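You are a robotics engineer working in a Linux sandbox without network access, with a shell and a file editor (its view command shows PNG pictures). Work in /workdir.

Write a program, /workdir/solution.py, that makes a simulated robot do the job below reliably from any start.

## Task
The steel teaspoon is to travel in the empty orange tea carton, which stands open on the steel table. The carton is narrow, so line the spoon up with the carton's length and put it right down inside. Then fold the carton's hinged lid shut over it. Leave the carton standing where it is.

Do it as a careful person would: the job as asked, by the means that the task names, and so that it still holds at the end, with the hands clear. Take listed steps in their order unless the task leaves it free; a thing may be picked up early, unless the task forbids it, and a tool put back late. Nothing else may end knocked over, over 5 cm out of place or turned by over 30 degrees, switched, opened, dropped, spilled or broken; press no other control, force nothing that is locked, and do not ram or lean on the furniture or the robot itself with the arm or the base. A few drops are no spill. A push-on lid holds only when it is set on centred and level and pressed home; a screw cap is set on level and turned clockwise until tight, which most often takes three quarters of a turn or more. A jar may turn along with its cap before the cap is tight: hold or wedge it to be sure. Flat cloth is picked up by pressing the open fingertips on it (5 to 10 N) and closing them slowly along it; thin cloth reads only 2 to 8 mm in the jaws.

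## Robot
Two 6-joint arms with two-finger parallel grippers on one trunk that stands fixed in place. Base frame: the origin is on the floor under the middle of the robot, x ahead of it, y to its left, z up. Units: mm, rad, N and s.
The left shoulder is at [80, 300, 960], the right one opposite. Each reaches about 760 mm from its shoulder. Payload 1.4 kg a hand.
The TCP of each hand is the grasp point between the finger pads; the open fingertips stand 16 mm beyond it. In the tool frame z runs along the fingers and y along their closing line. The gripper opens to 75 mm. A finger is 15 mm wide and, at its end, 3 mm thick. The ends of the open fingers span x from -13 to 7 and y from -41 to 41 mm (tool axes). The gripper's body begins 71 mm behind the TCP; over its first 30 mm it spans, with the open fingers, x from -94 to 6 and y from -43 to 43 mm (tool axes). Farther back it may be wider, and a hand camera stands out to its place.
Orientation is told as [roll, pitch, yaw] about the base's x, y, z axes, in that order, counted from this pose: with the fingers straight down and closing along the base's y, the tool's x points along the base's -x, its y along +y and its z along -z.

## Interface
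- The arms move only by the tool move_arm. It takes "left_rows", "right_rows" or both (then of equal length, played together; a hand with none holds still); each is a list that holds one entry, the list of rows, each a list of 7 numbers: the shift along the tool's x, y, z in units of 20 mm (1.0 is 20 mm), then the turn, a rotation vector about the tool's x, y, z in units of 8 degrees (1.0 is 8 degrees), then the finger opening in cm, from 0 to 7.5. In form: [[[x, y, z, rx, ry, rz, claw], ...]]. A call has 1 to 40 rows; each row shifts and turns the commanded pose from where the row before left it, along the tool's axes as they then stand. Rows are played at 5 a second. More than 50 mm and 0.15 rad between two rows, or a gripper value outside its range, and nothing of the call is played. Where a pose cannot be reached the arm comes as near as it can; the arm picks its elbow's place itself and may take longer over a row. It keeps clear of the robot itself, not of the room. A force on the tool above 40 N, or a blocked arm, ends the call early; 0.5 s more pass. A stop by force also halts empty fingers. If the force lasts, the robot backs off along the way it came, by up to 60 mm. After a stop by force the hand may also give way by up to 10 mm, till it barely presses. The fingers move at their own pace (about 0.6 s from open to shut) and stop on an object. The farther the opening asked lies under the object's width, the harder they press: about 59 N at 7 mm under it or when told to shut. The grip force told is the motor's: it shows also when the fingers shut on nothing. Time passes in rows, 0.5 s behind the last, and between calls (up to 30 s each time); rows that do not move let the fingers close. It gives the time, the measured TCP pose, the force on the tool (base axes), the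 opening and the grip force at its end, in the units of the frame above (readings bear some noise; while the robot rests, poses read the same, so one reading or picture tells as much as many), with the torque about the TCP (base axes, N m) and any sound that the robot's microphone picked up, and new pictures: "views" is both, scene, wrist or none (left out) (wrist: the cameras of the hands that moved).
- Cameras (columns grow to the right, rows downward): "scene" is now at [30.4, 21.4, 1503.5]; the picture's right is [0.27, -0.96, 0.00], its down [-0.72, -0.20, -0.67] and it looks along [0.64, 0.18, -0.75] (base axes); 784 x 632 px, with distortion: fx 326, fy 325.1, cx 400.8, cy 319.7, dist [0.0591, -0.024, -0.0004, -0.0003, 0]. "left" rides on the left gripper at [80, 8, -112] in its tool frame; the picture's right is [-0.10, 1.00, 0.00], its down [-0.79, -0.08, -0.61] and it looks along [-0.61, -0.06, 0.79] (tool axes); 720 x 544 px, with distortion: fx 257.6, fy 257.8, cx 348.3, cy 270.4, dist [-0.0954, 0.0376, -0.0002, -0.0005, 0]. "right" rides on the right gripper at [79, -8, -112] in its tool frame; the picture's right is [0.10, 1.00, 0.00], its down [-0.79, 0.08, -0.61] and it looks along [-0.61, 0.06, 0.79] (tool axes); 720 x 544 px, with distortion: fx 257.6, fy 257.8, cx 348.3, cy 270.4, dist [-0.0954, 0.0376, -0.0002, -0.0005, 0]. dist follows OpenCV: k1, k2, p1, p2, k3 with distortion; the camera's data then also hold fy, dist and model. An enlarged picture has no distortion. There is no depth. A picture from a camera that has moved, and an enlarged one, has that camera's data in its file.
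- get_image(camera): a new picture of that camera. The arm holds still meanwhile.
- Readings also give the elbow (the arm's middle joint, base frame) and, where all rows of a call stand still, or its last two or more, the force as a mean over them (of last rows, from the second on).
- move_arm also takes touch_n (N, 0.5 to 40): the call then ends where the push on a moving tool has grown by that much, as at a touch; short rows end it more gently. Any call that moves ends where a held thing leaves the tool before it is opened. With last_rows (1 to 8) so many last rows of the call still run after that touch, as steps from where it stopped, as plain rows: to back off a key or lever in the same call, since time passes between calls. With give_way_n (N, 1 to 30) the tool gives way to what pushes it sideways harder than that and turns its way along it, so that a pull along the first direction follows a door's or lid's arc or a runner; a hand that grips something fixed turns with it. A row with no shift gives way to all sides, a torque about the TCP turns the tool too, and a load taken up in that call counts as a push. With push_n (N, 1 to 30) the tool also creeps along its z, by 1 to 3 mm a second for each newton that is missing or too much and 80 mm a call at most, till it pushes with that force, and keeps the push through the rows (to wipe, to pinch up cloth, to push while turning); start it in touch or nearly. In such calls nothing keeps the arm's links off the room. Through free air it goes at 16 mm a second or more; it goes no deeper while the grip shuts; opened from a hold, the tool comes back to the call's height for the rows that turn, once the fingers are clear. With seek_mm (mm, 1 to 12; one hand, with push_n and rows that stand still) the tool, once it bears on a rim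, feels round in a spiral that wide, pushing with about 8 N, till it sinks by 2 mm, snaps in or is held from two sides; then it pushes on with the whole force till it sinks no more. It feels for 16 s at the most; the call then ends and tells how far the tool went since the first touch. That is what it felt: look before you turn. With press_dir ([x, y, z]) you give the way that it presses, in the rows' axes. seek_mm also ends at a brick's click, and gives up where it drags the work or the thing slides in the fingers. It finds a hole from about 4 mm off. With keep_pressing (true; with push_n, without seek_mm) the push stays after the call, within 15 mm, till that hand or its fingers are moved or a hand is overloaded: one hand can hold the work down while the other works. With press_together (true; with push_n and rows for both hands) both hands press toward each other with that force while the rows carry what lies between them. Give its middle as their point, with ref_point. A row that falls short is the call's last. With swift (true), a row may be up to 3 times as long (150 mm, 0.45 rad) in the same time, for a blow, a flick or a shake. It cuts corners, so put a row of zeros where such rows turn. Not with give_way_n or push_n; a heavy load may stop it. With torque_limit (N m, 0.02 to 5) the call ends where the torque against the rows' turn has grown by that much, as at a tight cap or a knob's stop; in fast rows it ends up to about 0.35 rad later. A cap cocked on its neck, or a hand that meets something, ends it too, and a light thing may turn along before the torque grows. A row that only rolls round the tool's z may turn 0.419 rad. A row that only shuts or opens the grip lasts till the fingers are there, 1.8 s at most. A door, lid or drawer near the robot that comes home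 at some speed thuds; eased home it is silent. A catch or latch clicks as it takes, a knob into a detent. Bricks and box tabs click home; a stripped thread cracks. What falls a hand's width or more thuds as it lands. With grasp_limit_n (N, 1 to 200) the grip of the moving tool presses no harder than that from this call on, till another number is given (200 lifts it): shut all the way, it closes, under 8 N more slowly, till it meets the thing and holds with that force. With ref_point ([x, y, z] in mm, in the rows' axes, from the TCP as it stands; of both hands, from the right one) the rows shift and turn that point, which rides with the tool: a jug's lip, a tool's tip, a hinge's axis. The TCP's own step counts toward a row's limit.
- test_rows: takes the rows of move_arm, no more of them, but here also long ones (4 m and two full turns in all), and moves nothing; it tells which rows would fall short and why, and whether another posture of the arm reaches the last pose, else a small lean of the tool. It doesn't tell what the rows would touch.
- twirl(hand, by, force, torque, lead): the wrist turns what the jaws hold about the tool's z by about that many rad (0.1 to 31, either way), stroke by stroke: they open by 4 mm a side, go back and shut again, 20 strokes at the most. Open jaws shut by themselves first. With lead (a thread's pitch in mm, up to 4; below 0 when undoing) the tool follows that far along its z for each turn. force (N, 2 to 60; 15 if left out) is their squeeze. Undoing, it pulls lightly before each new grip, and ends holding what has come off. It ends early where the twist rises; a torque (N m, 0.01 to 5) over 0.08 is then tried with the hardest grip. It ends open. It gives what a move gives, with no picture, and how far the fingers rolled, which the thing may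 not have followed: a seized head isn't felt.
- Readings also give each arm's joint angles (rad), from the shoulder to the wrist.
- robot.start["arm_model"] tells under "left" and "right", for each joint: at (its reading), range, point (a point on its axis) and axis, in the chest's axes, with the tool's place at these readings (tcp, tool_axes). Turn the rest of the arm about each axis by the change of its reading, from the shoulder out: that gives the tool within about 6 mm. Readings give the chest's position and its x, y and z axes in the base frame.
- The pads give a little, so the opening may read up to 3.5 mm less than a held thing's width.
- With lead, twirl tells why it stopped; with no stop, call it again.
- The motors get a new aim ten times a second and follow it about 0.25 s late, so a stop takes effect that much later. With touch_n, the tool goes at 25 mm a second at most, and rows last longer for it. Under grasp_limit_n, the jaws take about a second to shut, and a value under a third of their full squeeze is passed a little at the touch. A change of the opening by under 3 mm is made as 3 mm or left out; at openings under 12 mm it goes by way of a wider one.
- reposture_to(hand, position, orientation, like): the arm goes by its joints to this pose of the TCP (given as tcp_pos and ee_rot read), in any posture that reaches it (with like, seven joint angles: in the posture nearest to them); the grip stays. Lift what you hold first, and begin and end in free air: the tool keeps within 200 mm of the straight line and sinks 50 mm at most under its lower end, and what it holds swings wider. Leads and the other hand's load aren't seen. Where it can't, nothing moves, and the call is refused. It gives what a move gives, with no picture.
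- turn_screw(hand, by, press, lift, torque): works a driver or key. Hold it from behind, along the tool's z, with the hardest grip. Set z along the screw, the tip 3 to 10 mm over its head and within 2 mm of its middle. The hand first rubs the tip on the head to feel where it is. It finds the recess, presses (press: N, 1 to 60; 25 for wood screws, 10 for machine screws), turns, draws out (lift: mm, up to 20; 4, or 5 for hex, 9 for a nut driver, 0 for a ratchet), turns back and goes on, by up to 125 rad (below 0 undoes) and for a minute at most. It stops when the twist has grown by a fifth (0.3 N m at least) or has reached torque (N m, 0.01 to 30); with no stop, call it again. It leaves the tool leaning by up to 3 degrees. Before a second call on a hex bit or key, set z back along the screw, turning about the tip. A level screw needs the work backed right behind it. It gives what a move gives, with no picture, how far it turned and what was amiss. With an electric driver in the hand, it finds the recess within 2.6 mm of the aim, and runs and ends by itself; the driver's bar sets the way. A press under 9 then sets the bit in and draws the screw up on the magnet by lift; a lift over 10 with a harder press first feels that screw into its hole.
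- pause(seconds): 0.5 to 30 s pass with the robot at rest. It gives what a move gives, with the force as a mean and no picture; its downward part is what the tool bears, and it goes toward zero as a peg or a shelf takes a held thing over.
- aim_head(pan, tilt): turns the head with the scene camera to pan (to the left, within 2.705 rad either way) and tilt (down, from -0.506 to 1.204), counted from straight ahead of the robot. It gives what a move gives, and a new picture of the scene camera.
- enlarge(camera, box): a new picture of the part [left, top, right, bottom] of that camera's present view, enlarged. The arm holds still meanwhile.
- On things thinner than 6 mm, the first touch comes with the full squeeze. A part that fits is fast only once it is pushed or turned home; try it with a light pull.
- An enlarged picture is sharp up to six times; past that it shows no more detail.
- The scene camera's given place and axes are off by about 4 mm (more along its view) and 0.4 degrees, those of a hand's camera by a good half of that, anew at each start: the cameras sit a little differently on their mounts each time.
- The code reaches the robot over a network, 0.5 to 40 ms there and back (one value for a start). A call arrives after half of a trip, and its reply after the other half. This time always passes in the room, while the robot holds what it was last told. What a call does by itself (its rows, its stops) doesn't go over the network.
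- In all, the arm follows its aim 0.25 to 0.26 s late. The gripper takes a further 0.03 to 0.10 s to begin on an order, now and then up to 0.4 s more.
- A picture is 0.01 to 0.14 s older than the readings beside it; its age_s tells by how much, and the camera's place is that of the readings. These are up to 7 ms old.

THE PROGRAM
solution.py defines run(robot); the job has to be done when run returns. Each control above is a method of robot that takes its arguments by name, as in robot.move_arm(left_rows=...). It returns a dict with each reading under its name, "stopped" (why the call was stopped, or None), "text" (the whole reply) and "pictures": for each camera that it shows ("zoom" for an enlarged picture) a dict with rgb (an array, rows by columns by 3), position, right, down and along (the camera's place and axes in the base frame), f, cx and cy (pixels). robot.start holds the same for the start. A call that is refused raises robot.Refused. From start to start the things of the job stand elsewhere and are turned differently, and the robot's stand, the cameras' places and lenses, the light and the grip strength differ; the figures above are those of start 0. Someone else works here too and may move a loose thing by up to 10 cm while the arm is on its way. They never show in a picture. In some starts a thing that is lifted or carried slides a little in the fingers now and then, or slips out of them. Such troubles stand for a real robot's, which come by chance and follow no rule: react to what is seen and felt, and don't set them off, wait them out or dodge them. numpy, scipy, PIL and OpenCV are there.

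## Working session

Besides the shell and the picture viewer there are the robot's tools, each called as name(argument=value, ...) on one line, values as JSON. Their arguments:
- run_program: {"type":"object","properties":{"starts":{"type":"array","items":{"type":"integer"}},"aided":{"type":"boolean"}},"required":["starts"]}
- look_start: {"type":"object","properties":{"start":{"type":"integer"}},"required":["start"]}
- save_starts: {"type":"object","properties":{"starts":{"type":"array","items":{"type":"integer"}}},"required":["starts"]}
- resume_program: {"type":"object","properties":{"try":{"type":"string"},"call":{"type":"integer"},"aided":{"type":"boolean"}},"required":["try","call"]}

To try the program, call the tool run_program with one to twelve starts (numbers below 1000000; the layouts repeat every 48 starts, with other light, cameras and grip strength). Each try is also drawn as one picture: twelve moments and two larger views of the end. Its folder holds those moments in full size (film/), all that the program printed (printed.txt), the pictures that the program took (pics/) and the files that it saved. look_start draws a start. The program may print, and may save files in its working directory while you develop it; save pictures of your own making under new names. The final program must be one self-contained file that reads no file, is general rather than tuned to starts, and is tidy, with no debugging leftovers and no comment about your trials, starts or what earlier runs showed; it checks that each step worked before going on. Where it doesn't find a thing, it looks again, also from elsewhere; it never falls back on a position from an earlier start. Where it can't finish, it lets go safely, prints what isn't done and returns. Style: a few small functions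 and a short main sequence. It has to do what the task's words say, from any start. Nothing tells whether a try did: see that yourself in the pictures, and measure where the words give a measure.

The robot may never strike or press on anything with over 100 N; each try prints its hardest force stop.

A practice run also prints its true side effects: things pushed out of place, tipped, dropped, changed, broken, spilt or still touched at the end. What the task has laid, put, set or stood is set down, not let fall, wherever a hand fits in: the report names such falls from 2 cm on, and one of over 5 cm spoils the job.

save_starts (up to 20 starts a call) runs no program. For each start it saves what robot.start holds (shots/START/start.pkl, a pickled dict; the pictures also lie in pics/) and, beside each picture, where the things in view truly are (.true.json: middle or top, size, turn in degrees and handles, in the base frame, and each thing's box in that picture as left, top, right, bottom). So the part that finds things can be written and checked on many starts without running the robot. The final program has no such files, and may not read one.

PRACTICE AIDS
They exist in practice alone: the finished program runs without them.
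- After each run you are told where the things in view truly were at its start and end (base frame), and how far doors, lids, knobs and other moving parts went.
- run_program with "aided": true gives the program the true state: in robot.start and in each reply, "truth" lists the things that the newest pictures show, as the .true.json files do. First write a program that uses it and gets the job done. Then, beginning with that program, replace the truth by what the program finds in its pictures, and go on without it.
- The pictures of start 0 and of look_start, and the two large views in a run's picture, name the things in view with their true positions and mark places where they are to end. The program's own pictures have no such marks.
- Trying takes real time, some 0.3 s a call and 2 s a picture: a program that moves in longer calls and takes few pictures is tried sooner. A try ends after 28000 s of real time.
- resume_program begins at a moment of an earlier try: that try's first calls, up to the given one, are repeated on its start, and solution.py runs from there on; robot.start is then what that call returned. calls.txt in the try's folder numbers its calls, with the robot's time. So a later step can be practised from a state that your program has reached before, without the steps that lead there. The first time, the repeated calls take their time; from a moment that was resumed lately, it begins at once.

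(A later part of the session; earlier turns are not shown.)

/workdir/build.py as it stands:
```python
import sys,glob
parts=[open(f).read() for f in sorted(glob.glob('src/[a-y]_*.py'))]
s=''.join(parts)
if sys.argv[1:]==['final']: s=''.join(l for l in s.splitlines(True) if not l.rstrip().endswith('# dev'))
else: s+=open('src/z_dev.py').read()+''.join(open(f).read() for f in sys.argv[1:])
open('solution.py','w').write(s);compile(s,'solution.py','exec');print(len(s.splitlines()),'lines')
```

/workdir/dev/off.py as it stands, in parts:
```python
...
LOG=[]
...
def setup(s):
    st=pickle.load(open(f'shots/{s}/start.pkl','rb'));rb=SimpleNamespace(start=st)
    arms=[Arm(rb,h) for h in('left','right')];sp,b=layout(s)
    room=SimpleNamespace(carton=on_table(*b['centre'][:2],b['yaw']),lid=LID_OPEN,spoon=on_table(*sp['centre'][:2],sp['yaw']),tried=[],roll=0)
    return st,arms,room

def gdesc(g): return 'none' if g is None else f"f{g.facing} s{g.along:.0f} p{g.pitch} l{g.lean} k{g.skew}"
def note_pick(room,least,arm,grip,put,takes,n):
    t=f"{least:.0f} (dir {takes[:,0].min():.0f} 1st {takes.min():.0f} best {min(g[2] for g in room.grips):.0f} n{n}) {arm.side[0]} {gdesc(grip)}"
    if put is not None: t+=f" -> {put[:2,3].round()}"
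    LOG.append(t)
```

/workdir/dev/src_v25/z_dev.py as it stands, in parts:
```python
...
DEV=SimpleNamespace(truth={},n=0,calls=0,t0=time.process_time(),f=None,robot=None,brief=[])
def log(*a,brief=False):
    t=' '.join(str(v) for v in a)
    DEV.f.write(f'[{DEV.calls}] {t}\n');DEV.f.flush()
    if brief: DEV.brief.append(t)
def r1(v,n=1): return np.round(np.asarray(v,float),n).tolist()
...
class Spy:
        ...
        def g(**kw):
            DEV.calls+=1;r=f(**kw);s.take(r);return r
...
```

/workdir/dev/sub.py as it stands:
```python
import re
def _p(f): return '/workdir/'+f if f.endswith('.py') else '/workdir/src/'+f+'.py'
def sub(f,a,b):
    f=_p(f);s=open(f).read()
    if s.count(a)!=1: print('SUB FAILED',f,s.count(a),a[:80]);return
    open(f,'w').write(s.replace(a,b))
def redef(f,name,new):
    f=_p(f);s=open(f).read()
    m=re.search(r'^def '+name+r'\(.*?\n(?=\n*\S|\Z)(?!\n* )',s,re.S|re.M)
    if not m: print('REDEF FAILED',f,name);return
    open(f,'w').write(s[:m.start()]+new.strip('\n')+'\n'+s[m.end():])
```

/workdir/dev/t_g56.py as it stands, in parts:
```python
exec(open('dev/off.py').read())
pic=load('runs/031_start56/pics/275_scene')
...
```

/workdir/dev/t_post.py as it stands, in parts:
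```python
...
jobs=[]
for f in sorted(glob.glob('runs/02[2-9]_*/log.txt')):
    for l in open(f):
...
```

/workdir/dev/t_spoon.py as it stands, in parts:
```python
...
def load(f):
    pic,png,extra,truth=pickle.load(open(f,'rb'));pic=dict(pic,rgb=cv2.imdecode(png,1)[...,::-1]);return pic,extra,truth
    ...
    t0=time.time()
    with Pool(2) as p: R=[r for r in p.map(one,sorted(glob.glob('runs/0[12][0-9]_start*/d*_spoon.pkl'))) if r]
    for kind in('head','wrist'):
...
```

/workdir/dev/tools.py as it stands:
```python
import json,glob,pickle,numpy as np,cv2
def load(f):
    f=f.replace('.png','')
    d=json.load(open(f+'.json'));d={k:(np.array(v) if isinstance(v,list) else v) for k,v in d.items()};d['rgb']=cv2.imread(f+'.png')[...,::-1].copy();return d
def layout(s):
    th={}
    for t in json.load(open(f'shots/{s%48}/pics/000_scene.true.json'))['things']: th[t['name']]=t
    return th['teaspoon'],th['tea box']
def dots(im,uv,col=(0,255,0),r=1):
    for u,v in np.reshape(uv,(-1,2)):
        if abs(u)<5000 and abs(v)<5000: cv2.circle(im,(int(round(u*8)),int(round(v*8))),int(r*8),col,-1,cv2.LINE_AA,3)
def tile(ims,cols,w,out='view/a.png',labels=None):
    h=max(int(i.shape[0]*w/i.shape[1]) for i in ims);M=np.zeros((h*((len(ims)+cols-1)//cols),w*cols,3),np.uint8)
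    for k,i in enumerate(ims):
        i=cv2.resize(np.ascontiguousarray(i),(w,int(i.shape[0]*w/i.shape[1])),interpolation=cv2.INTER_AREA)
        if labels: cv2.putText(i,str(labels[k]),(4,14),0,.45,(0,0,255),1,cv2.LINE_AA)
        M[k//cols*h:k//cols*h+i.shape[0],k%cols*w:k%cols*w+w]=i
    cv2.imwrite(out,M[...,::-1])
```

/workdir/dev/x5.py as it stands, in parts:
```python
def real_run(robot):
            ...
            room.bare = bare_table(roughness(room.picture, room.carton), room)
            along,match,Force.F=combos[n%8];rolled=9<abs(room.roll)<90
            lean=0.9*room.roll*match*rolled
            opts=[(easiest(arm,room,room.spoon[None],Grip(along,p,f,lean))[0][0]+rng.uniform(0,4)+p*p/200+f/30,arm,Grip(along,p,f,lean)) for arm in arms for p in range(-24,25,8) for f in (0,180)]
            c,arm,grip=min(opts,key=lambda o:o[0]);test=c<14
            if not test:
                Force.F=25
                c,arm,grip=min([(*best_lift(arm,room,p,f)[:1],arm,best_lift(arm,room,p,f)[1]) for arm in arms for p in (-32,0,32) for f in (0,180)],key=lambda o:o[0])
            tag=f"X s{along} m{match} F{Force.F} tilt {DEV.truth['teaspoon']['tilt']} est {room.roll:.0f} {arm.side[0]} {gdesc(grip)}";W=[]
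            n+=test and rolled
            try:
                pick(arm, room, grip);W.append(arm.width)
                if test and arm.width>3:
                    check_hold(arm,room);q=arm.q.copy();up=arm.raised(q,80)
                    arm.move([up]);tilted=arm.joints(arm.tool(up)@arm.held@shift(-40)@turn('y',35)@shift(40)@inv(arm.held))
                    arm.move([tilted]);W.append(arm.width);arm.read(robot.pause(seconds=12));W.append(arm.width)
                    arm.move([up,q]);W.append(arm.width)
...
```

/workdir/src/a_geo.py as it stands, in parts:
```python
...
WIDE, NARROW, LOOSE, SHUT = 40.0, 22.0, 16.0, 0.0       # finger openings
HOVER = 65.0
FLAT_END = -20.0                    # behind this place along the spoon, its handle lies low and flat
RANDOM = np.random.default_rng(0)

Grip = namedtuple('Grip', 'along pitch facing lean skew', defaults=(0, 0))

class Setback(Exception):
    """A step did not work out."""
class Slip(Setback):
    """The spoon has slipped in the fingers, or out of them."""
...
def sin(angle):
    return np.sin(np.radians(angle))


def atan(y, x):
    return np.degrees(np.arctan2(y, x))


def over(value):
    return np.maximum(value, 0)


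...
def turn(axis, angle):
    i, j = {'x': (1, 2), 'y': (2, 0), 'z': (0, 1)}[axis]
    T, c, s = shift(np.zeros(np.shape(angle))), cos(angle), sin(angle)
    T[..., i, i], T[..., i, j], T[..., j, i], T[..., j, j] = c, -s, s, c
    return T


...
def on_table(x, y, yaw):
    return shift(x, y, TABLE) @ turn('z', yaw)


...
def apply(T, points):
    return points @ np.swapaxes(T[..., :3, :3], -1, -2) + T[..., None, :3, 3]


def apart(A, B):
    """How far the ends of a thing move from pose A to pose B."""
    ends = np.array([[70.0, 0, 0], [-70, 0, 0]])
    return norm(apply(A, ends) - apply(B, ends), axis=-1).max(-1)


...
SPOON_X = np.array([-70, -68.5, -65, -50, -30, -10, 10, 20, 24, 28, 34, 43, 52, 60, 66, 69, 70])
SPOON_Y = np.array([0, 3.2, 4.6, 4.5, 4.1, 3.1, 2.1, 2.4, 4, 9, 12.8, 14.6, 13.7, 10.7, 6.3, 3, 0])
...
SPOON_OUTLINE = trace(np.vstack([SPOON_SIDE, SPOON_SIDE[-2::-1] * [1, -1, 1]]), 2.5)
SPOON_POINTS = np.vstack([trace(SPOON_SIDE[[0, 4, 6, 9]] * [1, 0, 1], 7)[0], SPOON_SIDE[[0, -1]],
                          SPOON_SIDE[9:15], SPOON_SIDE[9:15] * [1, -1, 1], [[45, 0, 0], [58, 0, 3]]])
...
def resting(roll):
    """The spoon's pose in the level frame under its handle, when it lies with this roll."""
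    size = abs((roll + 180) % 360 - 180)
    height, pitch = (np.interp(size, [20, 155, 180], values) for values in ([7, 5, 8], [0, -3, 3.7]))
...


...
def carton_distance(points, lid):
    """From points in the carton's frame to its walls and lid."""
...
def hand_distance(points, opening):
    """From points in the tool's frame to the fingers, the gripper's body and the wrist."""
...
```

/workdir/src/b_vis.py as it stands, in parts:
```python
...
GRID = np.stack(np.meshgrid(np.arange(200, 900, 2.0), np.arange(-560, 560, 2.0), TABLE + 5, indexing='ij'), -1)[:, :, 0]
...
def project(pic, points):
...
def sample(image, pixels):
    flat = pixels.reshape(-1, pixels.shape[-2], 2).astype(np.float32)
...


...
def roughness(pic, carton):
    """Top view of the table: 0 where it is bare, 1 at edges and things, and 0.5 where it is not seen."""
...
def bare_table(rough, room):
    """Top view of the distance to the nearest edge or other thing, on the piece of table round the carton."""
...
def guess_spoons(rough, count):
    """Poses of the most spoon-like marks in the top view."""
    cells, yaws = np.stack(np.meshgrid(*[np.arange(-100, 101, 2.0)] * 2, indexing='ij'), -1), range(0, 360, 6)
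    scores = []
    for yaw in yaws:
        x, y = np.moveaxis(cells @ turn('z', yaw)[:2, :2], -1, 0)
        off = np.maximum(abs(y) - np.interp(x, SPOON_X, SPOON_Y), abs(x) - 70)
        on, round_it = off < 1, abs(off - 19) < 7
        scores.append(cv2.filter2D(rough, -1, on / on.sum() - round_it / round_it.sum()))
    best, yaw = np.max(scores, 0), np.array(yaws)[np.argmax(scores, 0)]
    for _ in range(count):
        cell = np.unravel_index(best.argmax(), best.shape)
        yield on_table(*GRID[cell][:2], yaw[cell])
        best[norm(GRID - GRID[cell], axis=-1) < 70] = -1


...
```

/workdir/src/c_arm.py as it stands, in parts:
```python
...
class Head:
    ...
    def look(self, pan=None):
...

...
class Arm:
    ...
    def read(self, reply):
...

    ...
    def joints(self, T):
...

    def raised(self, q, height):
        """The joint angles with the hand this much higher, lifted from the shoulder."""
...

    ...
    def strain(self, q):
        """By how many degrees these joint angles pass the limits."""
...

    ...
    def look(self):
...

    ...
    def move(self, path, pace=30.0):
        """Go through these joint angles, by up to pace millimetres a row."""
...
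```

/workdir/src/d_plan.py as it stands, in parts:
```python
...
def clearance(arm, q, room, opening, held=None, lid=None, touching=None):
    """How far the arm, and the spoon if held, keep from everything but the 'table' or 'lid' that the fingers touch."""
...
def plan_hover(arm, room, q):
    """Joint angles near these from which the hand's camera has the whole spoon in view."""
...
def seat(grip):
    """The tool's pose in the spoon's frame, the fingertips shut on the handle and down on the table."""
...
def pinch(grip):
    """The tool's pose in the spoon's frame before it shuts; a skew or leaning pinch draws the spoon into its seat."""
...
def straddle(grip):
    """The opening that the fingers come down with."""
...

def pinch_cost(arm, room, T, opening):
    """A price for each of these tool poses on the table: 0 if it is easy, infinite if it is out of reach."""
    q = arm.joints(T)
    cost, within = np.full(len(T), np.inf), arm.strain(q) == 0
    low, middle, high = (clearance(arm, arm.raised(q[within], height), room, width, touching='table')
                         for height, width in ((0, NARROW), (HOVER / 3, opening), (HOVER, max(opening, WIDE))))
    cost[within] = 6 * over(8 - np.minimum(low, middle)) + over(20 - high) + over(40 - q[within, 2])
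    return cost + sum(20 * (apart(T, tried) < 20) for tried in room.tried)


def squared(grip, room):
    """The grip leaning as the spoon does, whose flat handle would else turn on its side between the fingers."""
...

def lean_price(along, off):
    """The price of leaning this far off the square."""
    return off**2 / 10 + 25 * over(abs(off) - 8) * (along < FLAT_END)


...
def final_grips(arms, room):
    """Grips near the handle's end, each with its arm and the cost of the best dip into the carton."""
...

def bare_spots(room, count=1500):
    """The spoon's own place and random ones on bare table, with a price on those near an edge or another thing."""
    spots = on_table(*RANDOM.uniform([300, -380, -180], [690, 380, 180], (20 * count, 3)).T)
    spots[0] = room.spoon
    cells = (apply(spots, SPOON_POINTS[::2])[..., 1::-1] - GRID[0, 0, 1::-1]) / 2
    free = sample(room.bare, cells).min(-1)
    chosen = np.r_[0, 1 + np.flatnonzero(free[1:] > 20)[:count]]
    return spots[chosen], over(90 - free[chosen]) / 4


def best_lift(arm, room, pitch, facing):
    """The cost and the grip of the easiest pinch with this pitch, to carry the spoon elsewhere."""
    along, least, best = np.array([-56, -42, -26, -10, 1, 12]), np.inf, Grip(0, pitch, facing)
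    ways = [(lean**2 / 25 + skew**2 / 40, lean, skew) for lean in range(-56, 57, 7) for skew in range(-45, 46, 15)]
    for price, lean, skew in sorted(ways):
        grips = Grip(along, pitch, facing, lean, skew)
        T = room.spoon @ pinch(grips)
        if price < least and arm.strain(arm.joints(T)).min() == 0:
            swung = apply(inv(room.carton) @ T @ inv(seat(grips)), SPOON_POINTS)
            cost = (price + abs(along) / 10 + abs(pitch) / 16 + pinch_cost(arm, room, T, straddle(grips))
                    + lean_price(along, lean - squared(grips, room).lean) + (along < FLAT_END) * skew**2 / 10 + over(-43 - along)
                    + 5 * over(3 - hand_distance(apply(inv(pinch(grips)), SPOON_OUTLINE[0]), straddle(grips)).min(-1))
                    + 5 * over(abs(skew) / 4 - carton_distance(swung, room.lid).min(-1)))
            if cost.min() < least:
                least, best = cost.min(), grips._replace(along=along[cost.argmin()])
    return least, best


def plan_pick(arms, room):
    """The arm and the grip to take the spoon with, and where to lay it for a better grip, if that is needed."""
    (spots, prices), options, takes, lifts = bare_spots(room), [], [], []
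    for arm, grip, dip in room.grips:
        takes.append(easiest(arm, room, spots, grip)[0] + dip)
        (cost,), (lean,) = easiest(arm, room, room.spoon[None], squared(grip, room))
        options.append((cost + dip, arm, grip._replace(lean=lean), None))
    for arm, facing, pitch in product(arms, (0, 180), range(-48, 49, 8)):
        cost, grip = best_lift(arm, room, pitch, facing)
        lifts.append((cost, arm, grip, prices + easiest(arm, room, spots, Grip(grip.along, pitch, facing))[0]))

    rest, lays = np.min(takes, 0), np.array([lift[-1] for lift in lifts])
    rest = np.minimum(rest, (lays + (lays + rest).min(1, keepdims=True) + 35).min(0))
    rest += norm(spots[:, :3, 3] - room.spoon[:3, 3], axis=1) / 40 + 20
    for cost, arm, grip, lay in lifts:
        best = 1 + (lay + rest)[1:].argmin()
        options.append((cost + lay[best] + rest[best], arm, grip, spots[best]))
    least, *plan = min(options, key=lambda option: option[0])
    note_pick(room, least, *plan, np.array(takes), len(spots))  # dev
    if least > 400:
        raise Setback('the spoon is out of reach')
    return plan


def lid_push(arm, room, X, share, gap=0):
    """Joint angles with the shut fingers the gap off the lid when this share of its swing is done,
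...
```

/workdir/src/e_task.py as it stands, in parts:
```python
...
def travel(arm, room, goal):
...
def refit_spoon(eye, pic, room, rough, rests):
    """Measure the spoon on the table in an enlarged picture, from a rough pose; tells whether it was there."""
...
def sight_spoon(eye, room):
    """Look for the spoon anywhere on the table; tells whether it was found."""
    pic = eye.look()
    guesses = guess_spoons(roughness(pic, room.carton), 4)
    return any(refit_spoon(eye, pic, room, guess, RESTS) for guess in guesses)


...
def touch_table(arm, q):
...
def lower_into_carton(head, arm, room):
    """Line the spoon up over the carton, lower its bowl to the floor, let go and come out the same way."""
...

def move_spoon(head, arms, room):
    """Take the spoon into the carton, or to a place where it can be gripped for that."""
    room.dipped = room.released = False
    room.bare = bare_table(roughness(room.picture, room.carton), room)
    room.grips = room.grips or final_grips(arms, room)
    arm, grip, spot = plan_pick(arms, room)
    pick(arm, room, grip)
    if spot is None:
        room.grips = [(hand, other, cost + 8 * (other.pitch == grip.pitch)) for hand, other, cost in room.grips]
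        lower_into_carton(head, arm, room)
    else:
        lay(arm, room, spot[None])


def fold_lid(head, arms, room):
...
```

```bash
cd /workdir && cp -r src dev/src_v31 && cat > /tmp/ed1.py <<'E'
exec(open('dev/sub.py').read())
sub('a_geo',"RANDOM = np.random","LEANS = np.array([0, -7, 7, -14, 14])\nRANDOM = np.random")
sub('a_geo',"Grip = namedtuple('Grip', 'along pitch facing lean skew', defaults=(0, 0))",
 "# Where along the spoon the fingers shut; the hand's tilt along the spoon, which way it faces, its tilt across, its yaw.\nGrip = namedtuple('Grip', 'along pitch facing lean skew', defaults=(0, 0))")
redef('d_plan','pinch_cost','''
def pinch_cost(arm, room, T, opening):
    """A price for each of these tool poses on the table: 0 if it is easy, infinite if it is out of reach."""
    q = arm.joints(T)
    cost, within = np.full(len(T), np.inf), arm.strain(q) == 0
    low, middle, high = (clearance(arm, arm.raised(q[within], height), room, width, touching='table')
                         for height, width in ((0, NARROW), (HOVER / 3, opening), (HOVER, max(opening, WIDE))))
    free = np.minimum(low, middle)
    cost[within] = np.where(free > -10, 6 * over(8 - free) + over(20 - high) + over(40 - q[within, 2]), np.inf)
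    return cost + sum(20 * (apart(T, tried) < 20) for tried in room.tried)
''')
redef('d_plan','squared','''
def lean_costs(arm, room, spoons, grip):
    """The price of this grip for each of the slight leans (rows) and each of these spoon poses (columns)."""
    grips = [grip._replace(lean=lean, skew=0) for lean in LEANS]
    return np.array([pinch_cost(arm, room, spoons @ pinch(grip), straddle(grip)) for grip in grips])
''')
redef('d_plan','lean_price','''
def lean_price(along, lean, roll):
    """The price of leaning otherwise than the spoon, whose flat handle may then turn on its side in the fingers."""
    roll = (roll + 90) % 180 - 90
    return (lean - 0.9 * roll * (abs(roll) > 9))**2 / np.where(along < FLAT_END, 5, 100)
''')
redef('d_plan','easiest','''
def best_take(arm, room, grip):
    """The cost of this grip on the spoon as it lies, and the grip with the slight lean that suits best."""
    cost = lean_costs(arm, room, room.spoon[None], grip)[:, 0] + lean_price(grip.along, LEANS, room.roll)
    return cost.min(), grip._replace(lean=LEANS[cost.argmin()])


def lay_costs(arm, room, spots, grip):
    """For each of these spots, the price of setting the spoon down with this grip, and the lean that suits best."""
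    cost = lean_costs(arm, room, spots, grip) + LEANS[:, None]**2 / 10
    return cost.min(0), LEANS[cost.argmin(0)]
''')
redef('d_plan','best_lift','''
def best_lift(arm, room, grip):
    """The cost and the grip of the easiest pinch with this grip's pitch and facing, to carry the spoon elsewhere."""
    along, least, best = np.array([-56, -42, -26, -10, 1, 12]), np.inf, grip
    ways = [(lean**2 / 25 + skew**2 / 40, lean, skew) for lean in range(-56, 57, 7) for skew in range(-45, 46, 15)]
    for price, lean, skew in sorted(ways):
        grips = grip._replace(along=along, lean=lean, skew=skew)
        T, opening = room.spoon @ pinch(grips), straddle(grips)
        if price < least and arm.strain(arm.joints(T)).min() == 0:
            swung = apply(inv(room.carton) @ T @ inv(seat(grips)), SPOON_POINTS)
            cost = (price + abs(along) / 10 + abs(grip.pitch) / 16 + pinch_cost(arm, room, T, opening)
                    + lean_price(along, lean, room.roll) + (along < FLAT_END) * skew**2 / 10 + over(-43 - along)
                    + 5 * over(3 - hand_distance(apply(inv(pinch(grips)), SPOON_OUTLINE[0]), opening).min(-1))
                    + 5 * over(abs(skew) / 4 - carton_distance(swung, room.lid).min(-1)))
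            if cost.min() < least:
                least, best = cost.min(), grips._replace(along=along[cost.argmin()])
    return least, best
''')
redef('d_plan','plan_pick','''
def plan_pick(arms, room):
    """The arm and the grip to take the spoon with. If it needs a better grip first: spots to lay it on, with prices."""
    (spots, prices), options, takes, lifts = bare_spots(room), [], [], []
    for arm, grip, dip in room.grips:
        cost, leaning = best_take(arm, room, grip)
        options.append((cost + dip, arm, leaning, None))
        takes.append(lean_costs(arm, room, spots, grip) + dip)
    for arm, facing, pitch in product(arms, (0, 180), range(-48, 49, 8)):
        cost, grip = best_lift(arm, room, Grip(0, pitch, facing))
        lifts.append((cost, arm, grip, lay_costs(arm, room, spots, grip)[0]))

    # What is left to do from each spot, however the spoon comes to rest: one more grip, or two.
    takes, lays = np.min(takes, 0).T, np.array([lift[-1] for lift in lifts])
    rest = prices + np.mean([(takes + lean_price(-40, LEANS, roll)).min(1) for roll in (-16, 0, 0, 16)], 0)
    rest = np.minimum(rest, prices + (lays + (lays + rest).min(1, keepdims=True) + 35).min(0))
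    rest += norm(spots[:, :3, 3] - room.spoon[:3, 3], axis=1) / 40 + 25
    rest[0] += 50
    options += [(cost + (lay + rest).min(), arm, grip, (spots, rest)) for cost, arm, grip, lay in lifts]
    least, *plan = min(options, key=lambda option: option[0])
    note_pick(room, least, *plan, min(o[0] for o in options if o[3] is None), len(spots))  # dev
    if np.isinf(least):
        raise Setback('the spoon is out of reach')
    return plan
''')
sub('d_plan','def bare_spots(room, count=1500)','def bare_spots(room, count=1000)')
redef('e_task','pick','''
def approach(arm, room, grip, refine):
    """Look at the spoon from close by; gives the grip, refined to how the spoon truly lies."""
    planned = room.spoon @ pinch(grip)
    try:
        arm.grip(max(WIDE, straddle(grip)))
        travel(arm, room, plan_hover(arm, room, arm.raised(arm.joints(planned), HOVER)))
        if not refit_spoon(arm, arm.look(), room, room.spoon, [(room.roll, 5)]):
            raise Setback('the spoon is not where it was')
        cost, grip = refine(arm, room, grip)
    finally:
        room.tried.append(planned)
    log(f'ease {cost:.0f} lean {grip.lean:.0f}', gdesc(grip), f'roll {room.roll:.0f}')  # dev
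    if np.isinf(cost):
        raise Setback('the spoon lies beyond this grip')
    return grip


def pick(arm, room, grip):
    """Pinch the spoon and lift it; a leaning hand shuts by stages, to keep its lower finger on the table."""
    q = arm.joints(room.spoon @ pinch(grip))
    travel(arm, room, arm.raised(q, HOVER))
    for k, opening in enumerate(np.arange(straddle(grip), 11, -10 if abs(grip.lean) > 10 else -75)):
        arm.grip(opening)
        (bear_down if k else touch_table)(arm, arm.raised(q, opening / 2 * abs(sin(grip.lean))))
    arm.held, room.grip = inv(seat(grip)) @ resting(room.roll), grip
    arm.grip(SHUT)
    arm.move([arm.raised(q, HOVER)], 10)
    log('width', arm.width)  # dev
    if not 0.4 < arm.width < 12:
        raise Slip('the spoon was not caught')
''')
redef('e_task','lay','''
def lay(arm, room, spots, prices):
    """Lay the held spoon down on the best of these spots."""
    cost, leans = lay_costs(arm, room, spots, room.grip)
    best = (cost + prices).argmin()
    log('lay', r1(spots[best][:2, 3], 0), f'{atan(spots[best][1, 0], spots[best][0, 0]):.0f} {cost[best]:.0f} lean {leans[best]}')  # dev
    if np.isinf((cost + prices)[best]):
        raise Setback('there is no place to lay the spoon')
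    q = arm.joints(spots[best] @ seat(room.grip._replace(lean=leans[best])))
    travel(arm, room, arm.raised(q, HOVER))
    touch_table(arm, q)
    arm.move([arm.q], 4)
    arm.grip(NARROW)
    arm.held = None
    arm.move([arm.raised(q, HOVER)], 10)
''')
redef('e_task','move_spoon','''
def move_spoon(head, arms, room):
    """Take the spoon into the carton, or to a place where it can be gripped for that."""
    room.dipped = room.released = False
    room.bare = bare_table(roughness(room.picture, room.carton), room)
    room.grips = room.grips or final_grips(arms, room)
    arm, grip, stopover = plan_pick(arms, room)
    pick(arm, room, approach(arm, room, grip, best_lift if stopover else best_take))
    if stopover:
        lay(arm, room, *stopover)
    else:
        room.grips = [(hand, other, cost + 8 * (other.pitch == grip.pitch)) for hand, other, cost in room.grips]
        lower_into_carton(head, arm, room)
''')
redef('z_dev','note_pick','''
def note_pick(room,least,arm,grip,put,direct,n):
    DEV.n+=1;im=room.picture['rgb'][...,::-1].copy()
    for u,v in project(room.picture,GRID[::5,::5][room.bare[::5,::5]>25]): cv2.circle(im,(int(u),int(v)),0,(255,0,0),-1)
    cv2.imwrite(f'o{DEV.n:02d}_bare.jpg',im)
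    log(f"(dir {direct:.0f} best {min(g[2] for g in room.grips):.0f} n{n})",r1(room.spoon[:2,3],0),f'yaw {atan(room.spoon[1,0],room.spoon[0,0]):.0f} roll {room.roll:.0f}')
    log(f"{'PICK' if put is None else 'STAGE'} {least:.0f} {arm.side[0]} {gdesc(grip)}",brief=True)
''')
redef('dev/off.py','note_pick','''
def note_pick(room,least,arm,grip,put,direct,n):
    t=f"{least:.0f} (dir {direct:.0f} best {min(g[2] for g in room.grips):.0f} n{n}) {arm.side[0]} {gdesc(grip)}"
    if put is not None:
        c=lay_costs(arm,room,put[0],grip)[0];k=(c+put[1]).argmin();T=put[0][k];t+=f" -> {T[:2,3].round()} {atan(T[1,0],T[0,0]):.0f} lay {c[k]:.0f} rest {put[1][k]:.0f}"
    LOG.append(t)
''')
E
python /tmp/ed1.py && cat > dev/t_top.py <<'E'
exec(open('dev/off.py').read())
from multiprocessing import Pool
def one(s):
    LOG.clear();t=time.time()
    st,arms,room=setup(s);pic=st['pictures']['scene']
    room.bare=bare_table(roughness(pic,room.carton),room)
    room.grips=final_grips(arms,room);t1=time.time()
    try: arm,grip,put=plan_pick(arms,room)
    except Setback as e: put=None
    return f"{s} {LOG[0]} "+f'{t1-t:.0f}+{time.time()-t1:.0f}s'
if __name__=='__main__':
    with Pool(2) as p:
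        for r in p.imap(one,[int(a) for a in sys.argv[1:]] or range(48)): print(r)
E
time OMP_NUM_THREADS=1 python dev/t_top.py
```

```text
0 95 (dir 168 best 63 n1001) r f180 s1 p-16 l0 k0 -> [ 443. -185.] -60 lay 0 rest 94 6+4s
1 80 (dir 80 best 61 n1001) r f0 s-40 p24 l0 k0 5+4s
2 55 (dir 55 best 55 n1001) r f0 s-36 p-8 l0 k0 6+5s
3 124 (dir inf best 60 n1001) r f0 s12 p48 l-7 k15 -> [ 482. -120.] 121 lay 4 rest 102 6+4s
4 87 (dir 259 best 57 n1001) l f180 s1 p-16 l0 k0 -> [430. 140.] 85 lay 0 rest 86 5+5s
5 110 (dir 155 best 53 n1001) r f0 s1 p48 l0 k0 -> [ 510. -101.] -99 lay 0 rest 106 5+4s
6 71 (dir 71 best 60 n1001) r f0 s-32 p-8 l7 k0 6+5s
7 80 (dir 121 best 50 n1001) r f180 s1 p0 l0 k0 -> [ 445. -130.] 87 lay 0 rest 80 6+5s
8 152 (dir inf best 60 n1001) r f180 s1 p-48 l7 k15 -> [ 583. -184.] 84 lay 5 rest 136 6+4s
9 59 (dir 59 best 58 n1001) r f0 s-32 p-8 l0 k0 6+5s
10 91 (dir 213 best 52 n1001) r f180 s1 p-40 l0 k0 -> [ 524. -201.] -50 lay 0 rest 88 6+5s
11 144 (dir inf best 67 n1001) r f180 s-42 p-48 l0 k0 -> [ 528. -138.] -48 lay 0 rest 130 6+5s
12 86 (dir 124 best 52 n1001) r f180 s1 p-48 l0 k0 -> [ 547. -265.] -54 lay 0 rest 83 6+6s
13 228 (dir inf best 61 n1001) r f180 s1 p-40 l-42 k-30 -> [ 585. -157.] -41 lay 0 rest 114 6+4s
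14 93 (dir 103 best 56 n1001) r f180 s1 p-32 l0 k0 -> [496.  45.] 25 lay 0 rest 91 6+5s
15 91 (dir 122 best 50 n1001) r f0 s1 p40 l0 k0 -> [425. -86.] -111 lay 0 rest 88 6+5s
16 116 (dir 221 best 49 n1001) r f180 s-42 p-48 l-7 k0 -> [485. 214.] 47 lay 0 rest 93 6+7s
17 113 (dir inf best 62 n1001) r f180 s1 p-32 l0 k0 -> [426. -34.] 87 lay 0 rest 111 6+4s
18 88 (dir 102 best 51 n1001) l f180 s1 p-24 l7 k0 -> [449.  16.] 20 lay 0 rest 84 6+6s
19 62 (dir 62 best 52 n1001) r f0 s-33 p8 l0 k0 6+5s
20 79 (dir 113 best 53 n1001) r f180 s1 p0 l0 k0 -> [ 474. -217.] 70 lay 0 rest 78 6+6s
21 107 (dir 218 best 61 n1001) r f0 s1 p0 l7 k0 -> [413.  -8.] 107 lay 0 rest 105 6+5s
22 122 (dir inf best 56 n1001) r f0 s12 p48 l21 k-15 -> [447.  69.] -84 lay 0 rest 90 6+6s
23 97 (dir 105 best 51 n1001) r f180 s1 p-8 l0 k0 -> [ 507. -179.] -50 lay 0 rest 96 6+5s
24 161 (dir inf best 49 n1001) r f0 s12 p48 l-14 k15 -> [489. 173.] -162 lay 4 rest 115 6+5s
25 102 (dir 236 best 60 n1001) l f180 s1 p-32 l0 k0 -> [503. 173.] 53 lay 0 rest 100 6+5s
26 59 (dir 59 best 54 n1001) r f0 s-32 p8 l0 k0 6+6s
27 61 (dir 61 best 54 n1001) r f0 s-32 p-16 l0 k0 6+5s
28 92 (dir 152 best 60 n1001) r f180 s1 p-16 l0 k0 -> [ 478. -142.] -39 lay 0 rest 91 6+6s
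29 97 (dir 97 best 52 n1001) r f180 s-38 p-32 l0 k0 6+5s
30 57 (dir 57 best 57 n1001) r f0 s-36 p0 l0 k0 6+5s
31 56 (dir 56 best 55 n1001) r f0 s-32 p0 l0 k0 6+4s
32 89 (dir 89 best 47 n1001) r f0 s-44 p24 l-7 k0 6+4s
33 117 (dir inf best 57 n1001) r f180 s-10 p24 l-14 k15 -> [ 486. -201.] 133 lay 0 rest 93 6+5s
34 57 (dir 57 best 57 n1001) r f0 s-32 p8 l0 k0 6+4s
35 98 (dir 109 best 54 n1001) r f180 s1 p-8 l0 k0 -> [ 490. -175.] -44 lay 0 rest 97 6+5s
36 81 (dir 81 best 52 n1001) r f0 s-42 p16 l0 k0 6+6s
37 100 (dir 181 best 55 n1001) r f180 s1 p-48 l0 k0 -> [ 518. -146.] 90 lay 0 rest 97 6+5s
38 82 (dir 82 best 51 n1001) l f180 s-33 p-32 l0 k0 6+5s
39 182 (dir inf best 59 n1001) r f180 s-56 p-48 l-14 k0 -> [ 580. -160.] -48 lay 0 rest 104 6+5s
40 84 (dir 84 best 49 n1001) l f0 s-37 p16 l-7 k0 6+5s
41 142 (dir inf best 56 n1001) r f180 s1 p-48 l0 k0 -> [586. -75.] -33 lay 0 rest 139 6+5s
42 196 (dir 196 best 191 n1001) r f0 s-40 p16 l0 k0 6+4s
43 79 (dir 79 best 55 n1001) r f0 s-37 p16 l-7 k0 6+5s
44 98 (dir 109 best 52 n1001) r f180 s1 p8 l7 k0 -> [ 470. -150.] -54 lay 0 rest 95 6+5s
45 93 (dir 93 best 58 n1001) r f0 s-38 p24 l7 k0 6+4s
46 91 (dir 107 best 62 n1001) l f180 s1 p-24 l0 k0 -> [489. 111.] -78 lay 0 rest 89 6+5s
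47 121 (dir inf best 60 n1001) r f0 s12 p48 l14 k-15 -> [497.  45.] -94 lay 0 rest 101 6+5s
real	4m20.995s
user	8m33.474s
sys	0m1.536s
```

```bash
cd /workdir && cat dev/t_guess.py; cat dev/recs.py | head -30
```

```text
exec(open('dev/off.py').read())
from multiprocessing import Pool
def scored(rough, count):
    cells, yaws = np.stack(np.meshgrid(*[np.arange(-110, 111, 2.0)] * 2, indexing='ij'), -1), range(0, 360, 6)
    scores = []
    for yaw in yaws:
        x, y = np.moveaxis(cells @ turn('z', yaw)[:2, :2], -1, 0)
        off = np.maximum(abs(y) - np.interp(x, SPOON_X, SPOON_Y), abs(x) - 70)
        on, round_it, beyond = off < 1, abs(off - 19) < 7, (abs(abs(x) - 95) < 15) & (abs(y) < 4)
        scores.append(cv2.filter2D(rough, -1, on / on.sum() - round_it / round_it.sum() - beyond / beyond.sum()))
    best, yaw = np.max(scores, 0), np.array(yaws)[np.argmax(scores, 0)]
    for _ in range(count):
        cell = np.unravel_index(best.argmax(), best.shape)
        yield on_table(*GRID[cell][:2], yaw[cell]),best[cell]
        best[norm(GRID - GRID[cell], axis=-1) < 70] = -1
def one(s):
    st,arms,room=setup(s);pic=st['pictures']['scene'];out=[]
    for T,sc in scored(roughness(pic,room.carton),3):
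        out.append(f"{'*' if norm(T[:2,3]-room.spoon[:2,3])<30 else ''}{sc:.2f}")
    return f"{s}: "+' '.join(out)
with Pool(2) as p:
    R=p.map(one,range(48))
for k in range(0,48,4): print(' | '.join(R[k:k+4]))
print(np.percentile([layout(s)[0]['centre'][1] for s in range(48)],[0,100]),np.percentile([layout(s)[0]['centre'][0] for s in range(48)],[0,100]),max(norm(np.subtract(layout(s)[0]['centre'],layout(s)[1]['centre'])[:2]) for s in range(48)))
import pickle,glob,sys,numpy as np
R=[]
for f in sorted(glob.glob(f'runs/{sys.argv[1]}_*/data.pkl')):
    for k,r in enumerate(pickle.load(open(f,'rb'))): r['st']=f.split('/')[1][9:];r['k']=k;R.append(r)
def show(r): return f"{r['st']}.{r['k']} s{r['s']} p{r['p']} l{r['l']} F{r['F']} t0 {r['tilt0']} w{r['w']} {r.get('lost','')[:12]} {r.get('tilt','')} {r.get('err','')}"
```

```bash
cd /workdir && cat > dev/t_guess2.py <<'E'
exec(open('dev/off.py').read())
from multiprocessing import Pool
import os
def cases(d):
    Z=[(f,json.load(open(f))) for f in sorted(glob.glob(d+'/pics/*.json'))];out={}
    for f in sorted(glob.glob(d+'/d*_spoon.pkl')):
        meta,_,extra,truth=pickle.load(open(f,'rb'))
        if 'tool' in meta or 'teaspoon' not in truth: continue
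        for k,(g,j) in enumerate(Z):
            if 'zoom' in g and abs(j['f']-meta['f'])<.06 and abs(j['cx']-meta['cx'])<.06 and norm(np.subtract(j['along'],meta['along']))<1e-3:
                p=[h for h,_ in Z[:k] if 'scene' in h][-1];t=truth['teaspoon'];b=truth['tea box']
                if norm(np.subtract(t['centre'],b['centre'])[:2])>40 and t['centre'][2]>890: out[tuple(np.round(np.array(t['centre'][:2])/8))]=(p[:-5],extra['carton'],t['centre'])
                break
    return list(out.values())
def scored(rough, count, w, ring):
    cells, yaws = np.stack(np.meshgrid(*[np.arange(-120, 121, 2.0)] * 2, indexing='ij'), -1), range(0, 360, 6)
    scores = []
    for yaw in yaws:
        x, y = np.moveaxis(cells @ turn('z', yaw)[:2, :2], -1, 0)
        off = np.maximum(abs(y) - np.interp(x, SPOON_X, SPOON_Y), abs(x) - 70)
        on, round_it, beyond = off < 1, abs(off - 19) < 7, (abs(abs(x) - 103) < 15) & (abs(y) < 4)
        scores.append(cv2.filter2D(rough, -1, on / on.sum() - ring*round_it / round_it.sum() - w*beyond / beyond.sum()))
    best, yaw = np.max(scores, 0), np.array(yaws)[np.argmax(scores, 0)]
    for _ in range(count):
        cell = np.unravel_index(best.argmax(), best.shape)
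        yield on_table(*GRID[cell][:2], yaw[cell]),best[cell]
        best[norm(GRID - GRID[cell], axis=-1) < 70] = -1
def delined(r):
    lines=np.max([cv2.morphologyEx(r,cv2.MORPH_OPEN,k) for k in KS],0)
    return r-lines*(r!=0.5)*0.8
KS=[cv2.line(np.zeros((21,101),np.uint8),(0,10-d),(100,10+d),1) for d in range(-8,9,2)]
def one(c):
    p,carton,centre=c;r=roughness(load(p),carton);out=[]
    for rr,w,ring in((r,0,1),(r,.5,1),(r,.5,.7),(delined(r),0,1)):
        G=list(scored(rr,6,w,ring));ok=[norm(T[:2,3]-centre[:2])<30 for T,_ in G]
        out.append(ok.index(True) if any(ok) else 9)
    return p,out
if __name__=='__main__':
    C=sum([cases(d) for d in sorted(glob.glob('runs/02[2-9]_*')+glob.glob('runs/031_*'))],[]);print(len(C))
    with Pool(2) as p: R=p.map(one,C)
    for p,o in R:
        if max(o)>0: print(p,o)
E
time OMP_NUM_THREADS=1 python dev/t_guess2.py
```

```text
252
runs/022_start17/pics/048_scene [0, 0, 0, 1]
runs/022_start24/pics/047_scene [9, 9, 9, 9]
runs/022_start39/pics/321_scene [0, 1, 1, 0]
runs/022_start39/pics/397_scene [0, 0, 0, 9]
runs/023_start11/pics/114_scene [1, 1, 1, 1]
runs/023_start17/pics/039_scene [0, 0, 0, 1]
runs/023_start33/pics/240_scene [0, 0, 0, 1]
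runs/023_start47/pics/074_scene [9, 9, 9, 9]
runs/024_start4/pics/040_scene [0, 0, 4, 0]
runs/025_start45/pics/076_scene [0, 0, 1, 0]
runs/025_start45/pics/316_scene [0, 0, 0, 1]
runs/025_start45/pics/461_scene [0, 0, 1, 0]
runs/025_start45/pics/809_scene [0, 0, 0, 1]
runs/026_start6/pics/046_scene [3, 0, 0, 0]
runs/028_start27/pics/041_scene [1, 0, 2, 3]
runs/028_start28/pics/040_scene [0, 0, 0, 1]
runs/028_start31/pics/040_scene [0, 0, 2, 0]
runs/029_start35/pics/040_scene [9, 5, 4, 1]
runs/031_start56/pics/275_scene [9, 1, 1, 0]
runs/031_start72/pics/052_scene [9, 9, 9, 9]
real	4m58.691s
user	9m12.232s
sys	0m22.804s
```

```bash
cd /workdir && cat > /tmp/v.py <<'E'
exec(open('dev/t_guess2.py').read().split('if __name__')[0])
ims=[]
for d,n in(('runs/023_start47','074'),('runs/029_start35','040'),('runs/023_start11','114')):
    for p,carton,centre in cases(d):
        if n in p[-10:]:
            pic=load(p);r=roughness(pic,carton);im=sample(pic['rgb'],project(pic,GRID)).copy();R=np.dstack([r*255]*3).astype(np.uint8)
            c=tuple(int(v) for v in (np.array(centre)[1::-1]-GRID[0,0,1::-1])/2);cv2.circle(im,c,45,(0,255,0));cv2.circle(R,c,45,(0,255,0))
            ims+=[im[::-1,::-1],R[::-1,::-1]]
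tile(ims,2,560)
E
python /tmp/v.py
```

```text
(no output)
```

View /workdir/view/a.png

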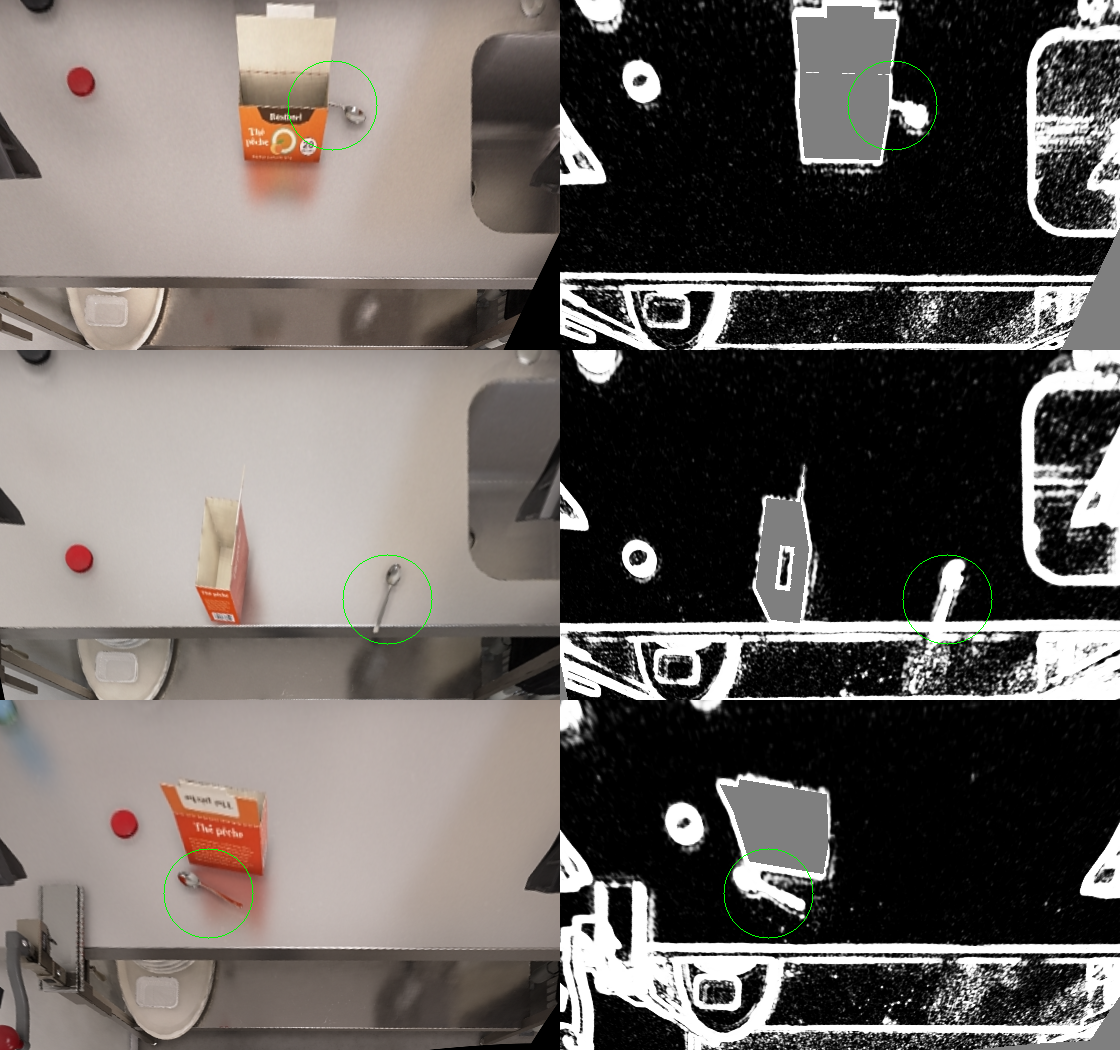

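```bash
cd /workdir && cat > /tmp/ed2.py <<'E'
exec(open('dev/sub.py').read())
sub('b_vis',"np.arange(-100, 101, 2.0)","np.arange(-120, 121, 2.0)")
sub('b_vis',"""        on, round_it = off < 1, abs(off - 19) < 7
        scores.append(cv2.filter2D(rough, -1, on / on.sum() - round_it / round_it.sum()))""",
"""        on, beside, beyond = off < 1, abs(off - 19) < 7, (abs(abs(x) - 103) < 15) & (abs(y) < 4)
        scores.append(cv2.filter2D(rough, -1, on / on.sum() - beside / beside.sum() - beyond / beyond.sum() / 2))""")
sub('e_task',"guess_spoons(roughness(pic, room.carton), 4)","guess_spoons(roughness(pic, room.carton), 5)")
E
python /tmp/ed2.py && python build.py
```

```text
1382 lines
```

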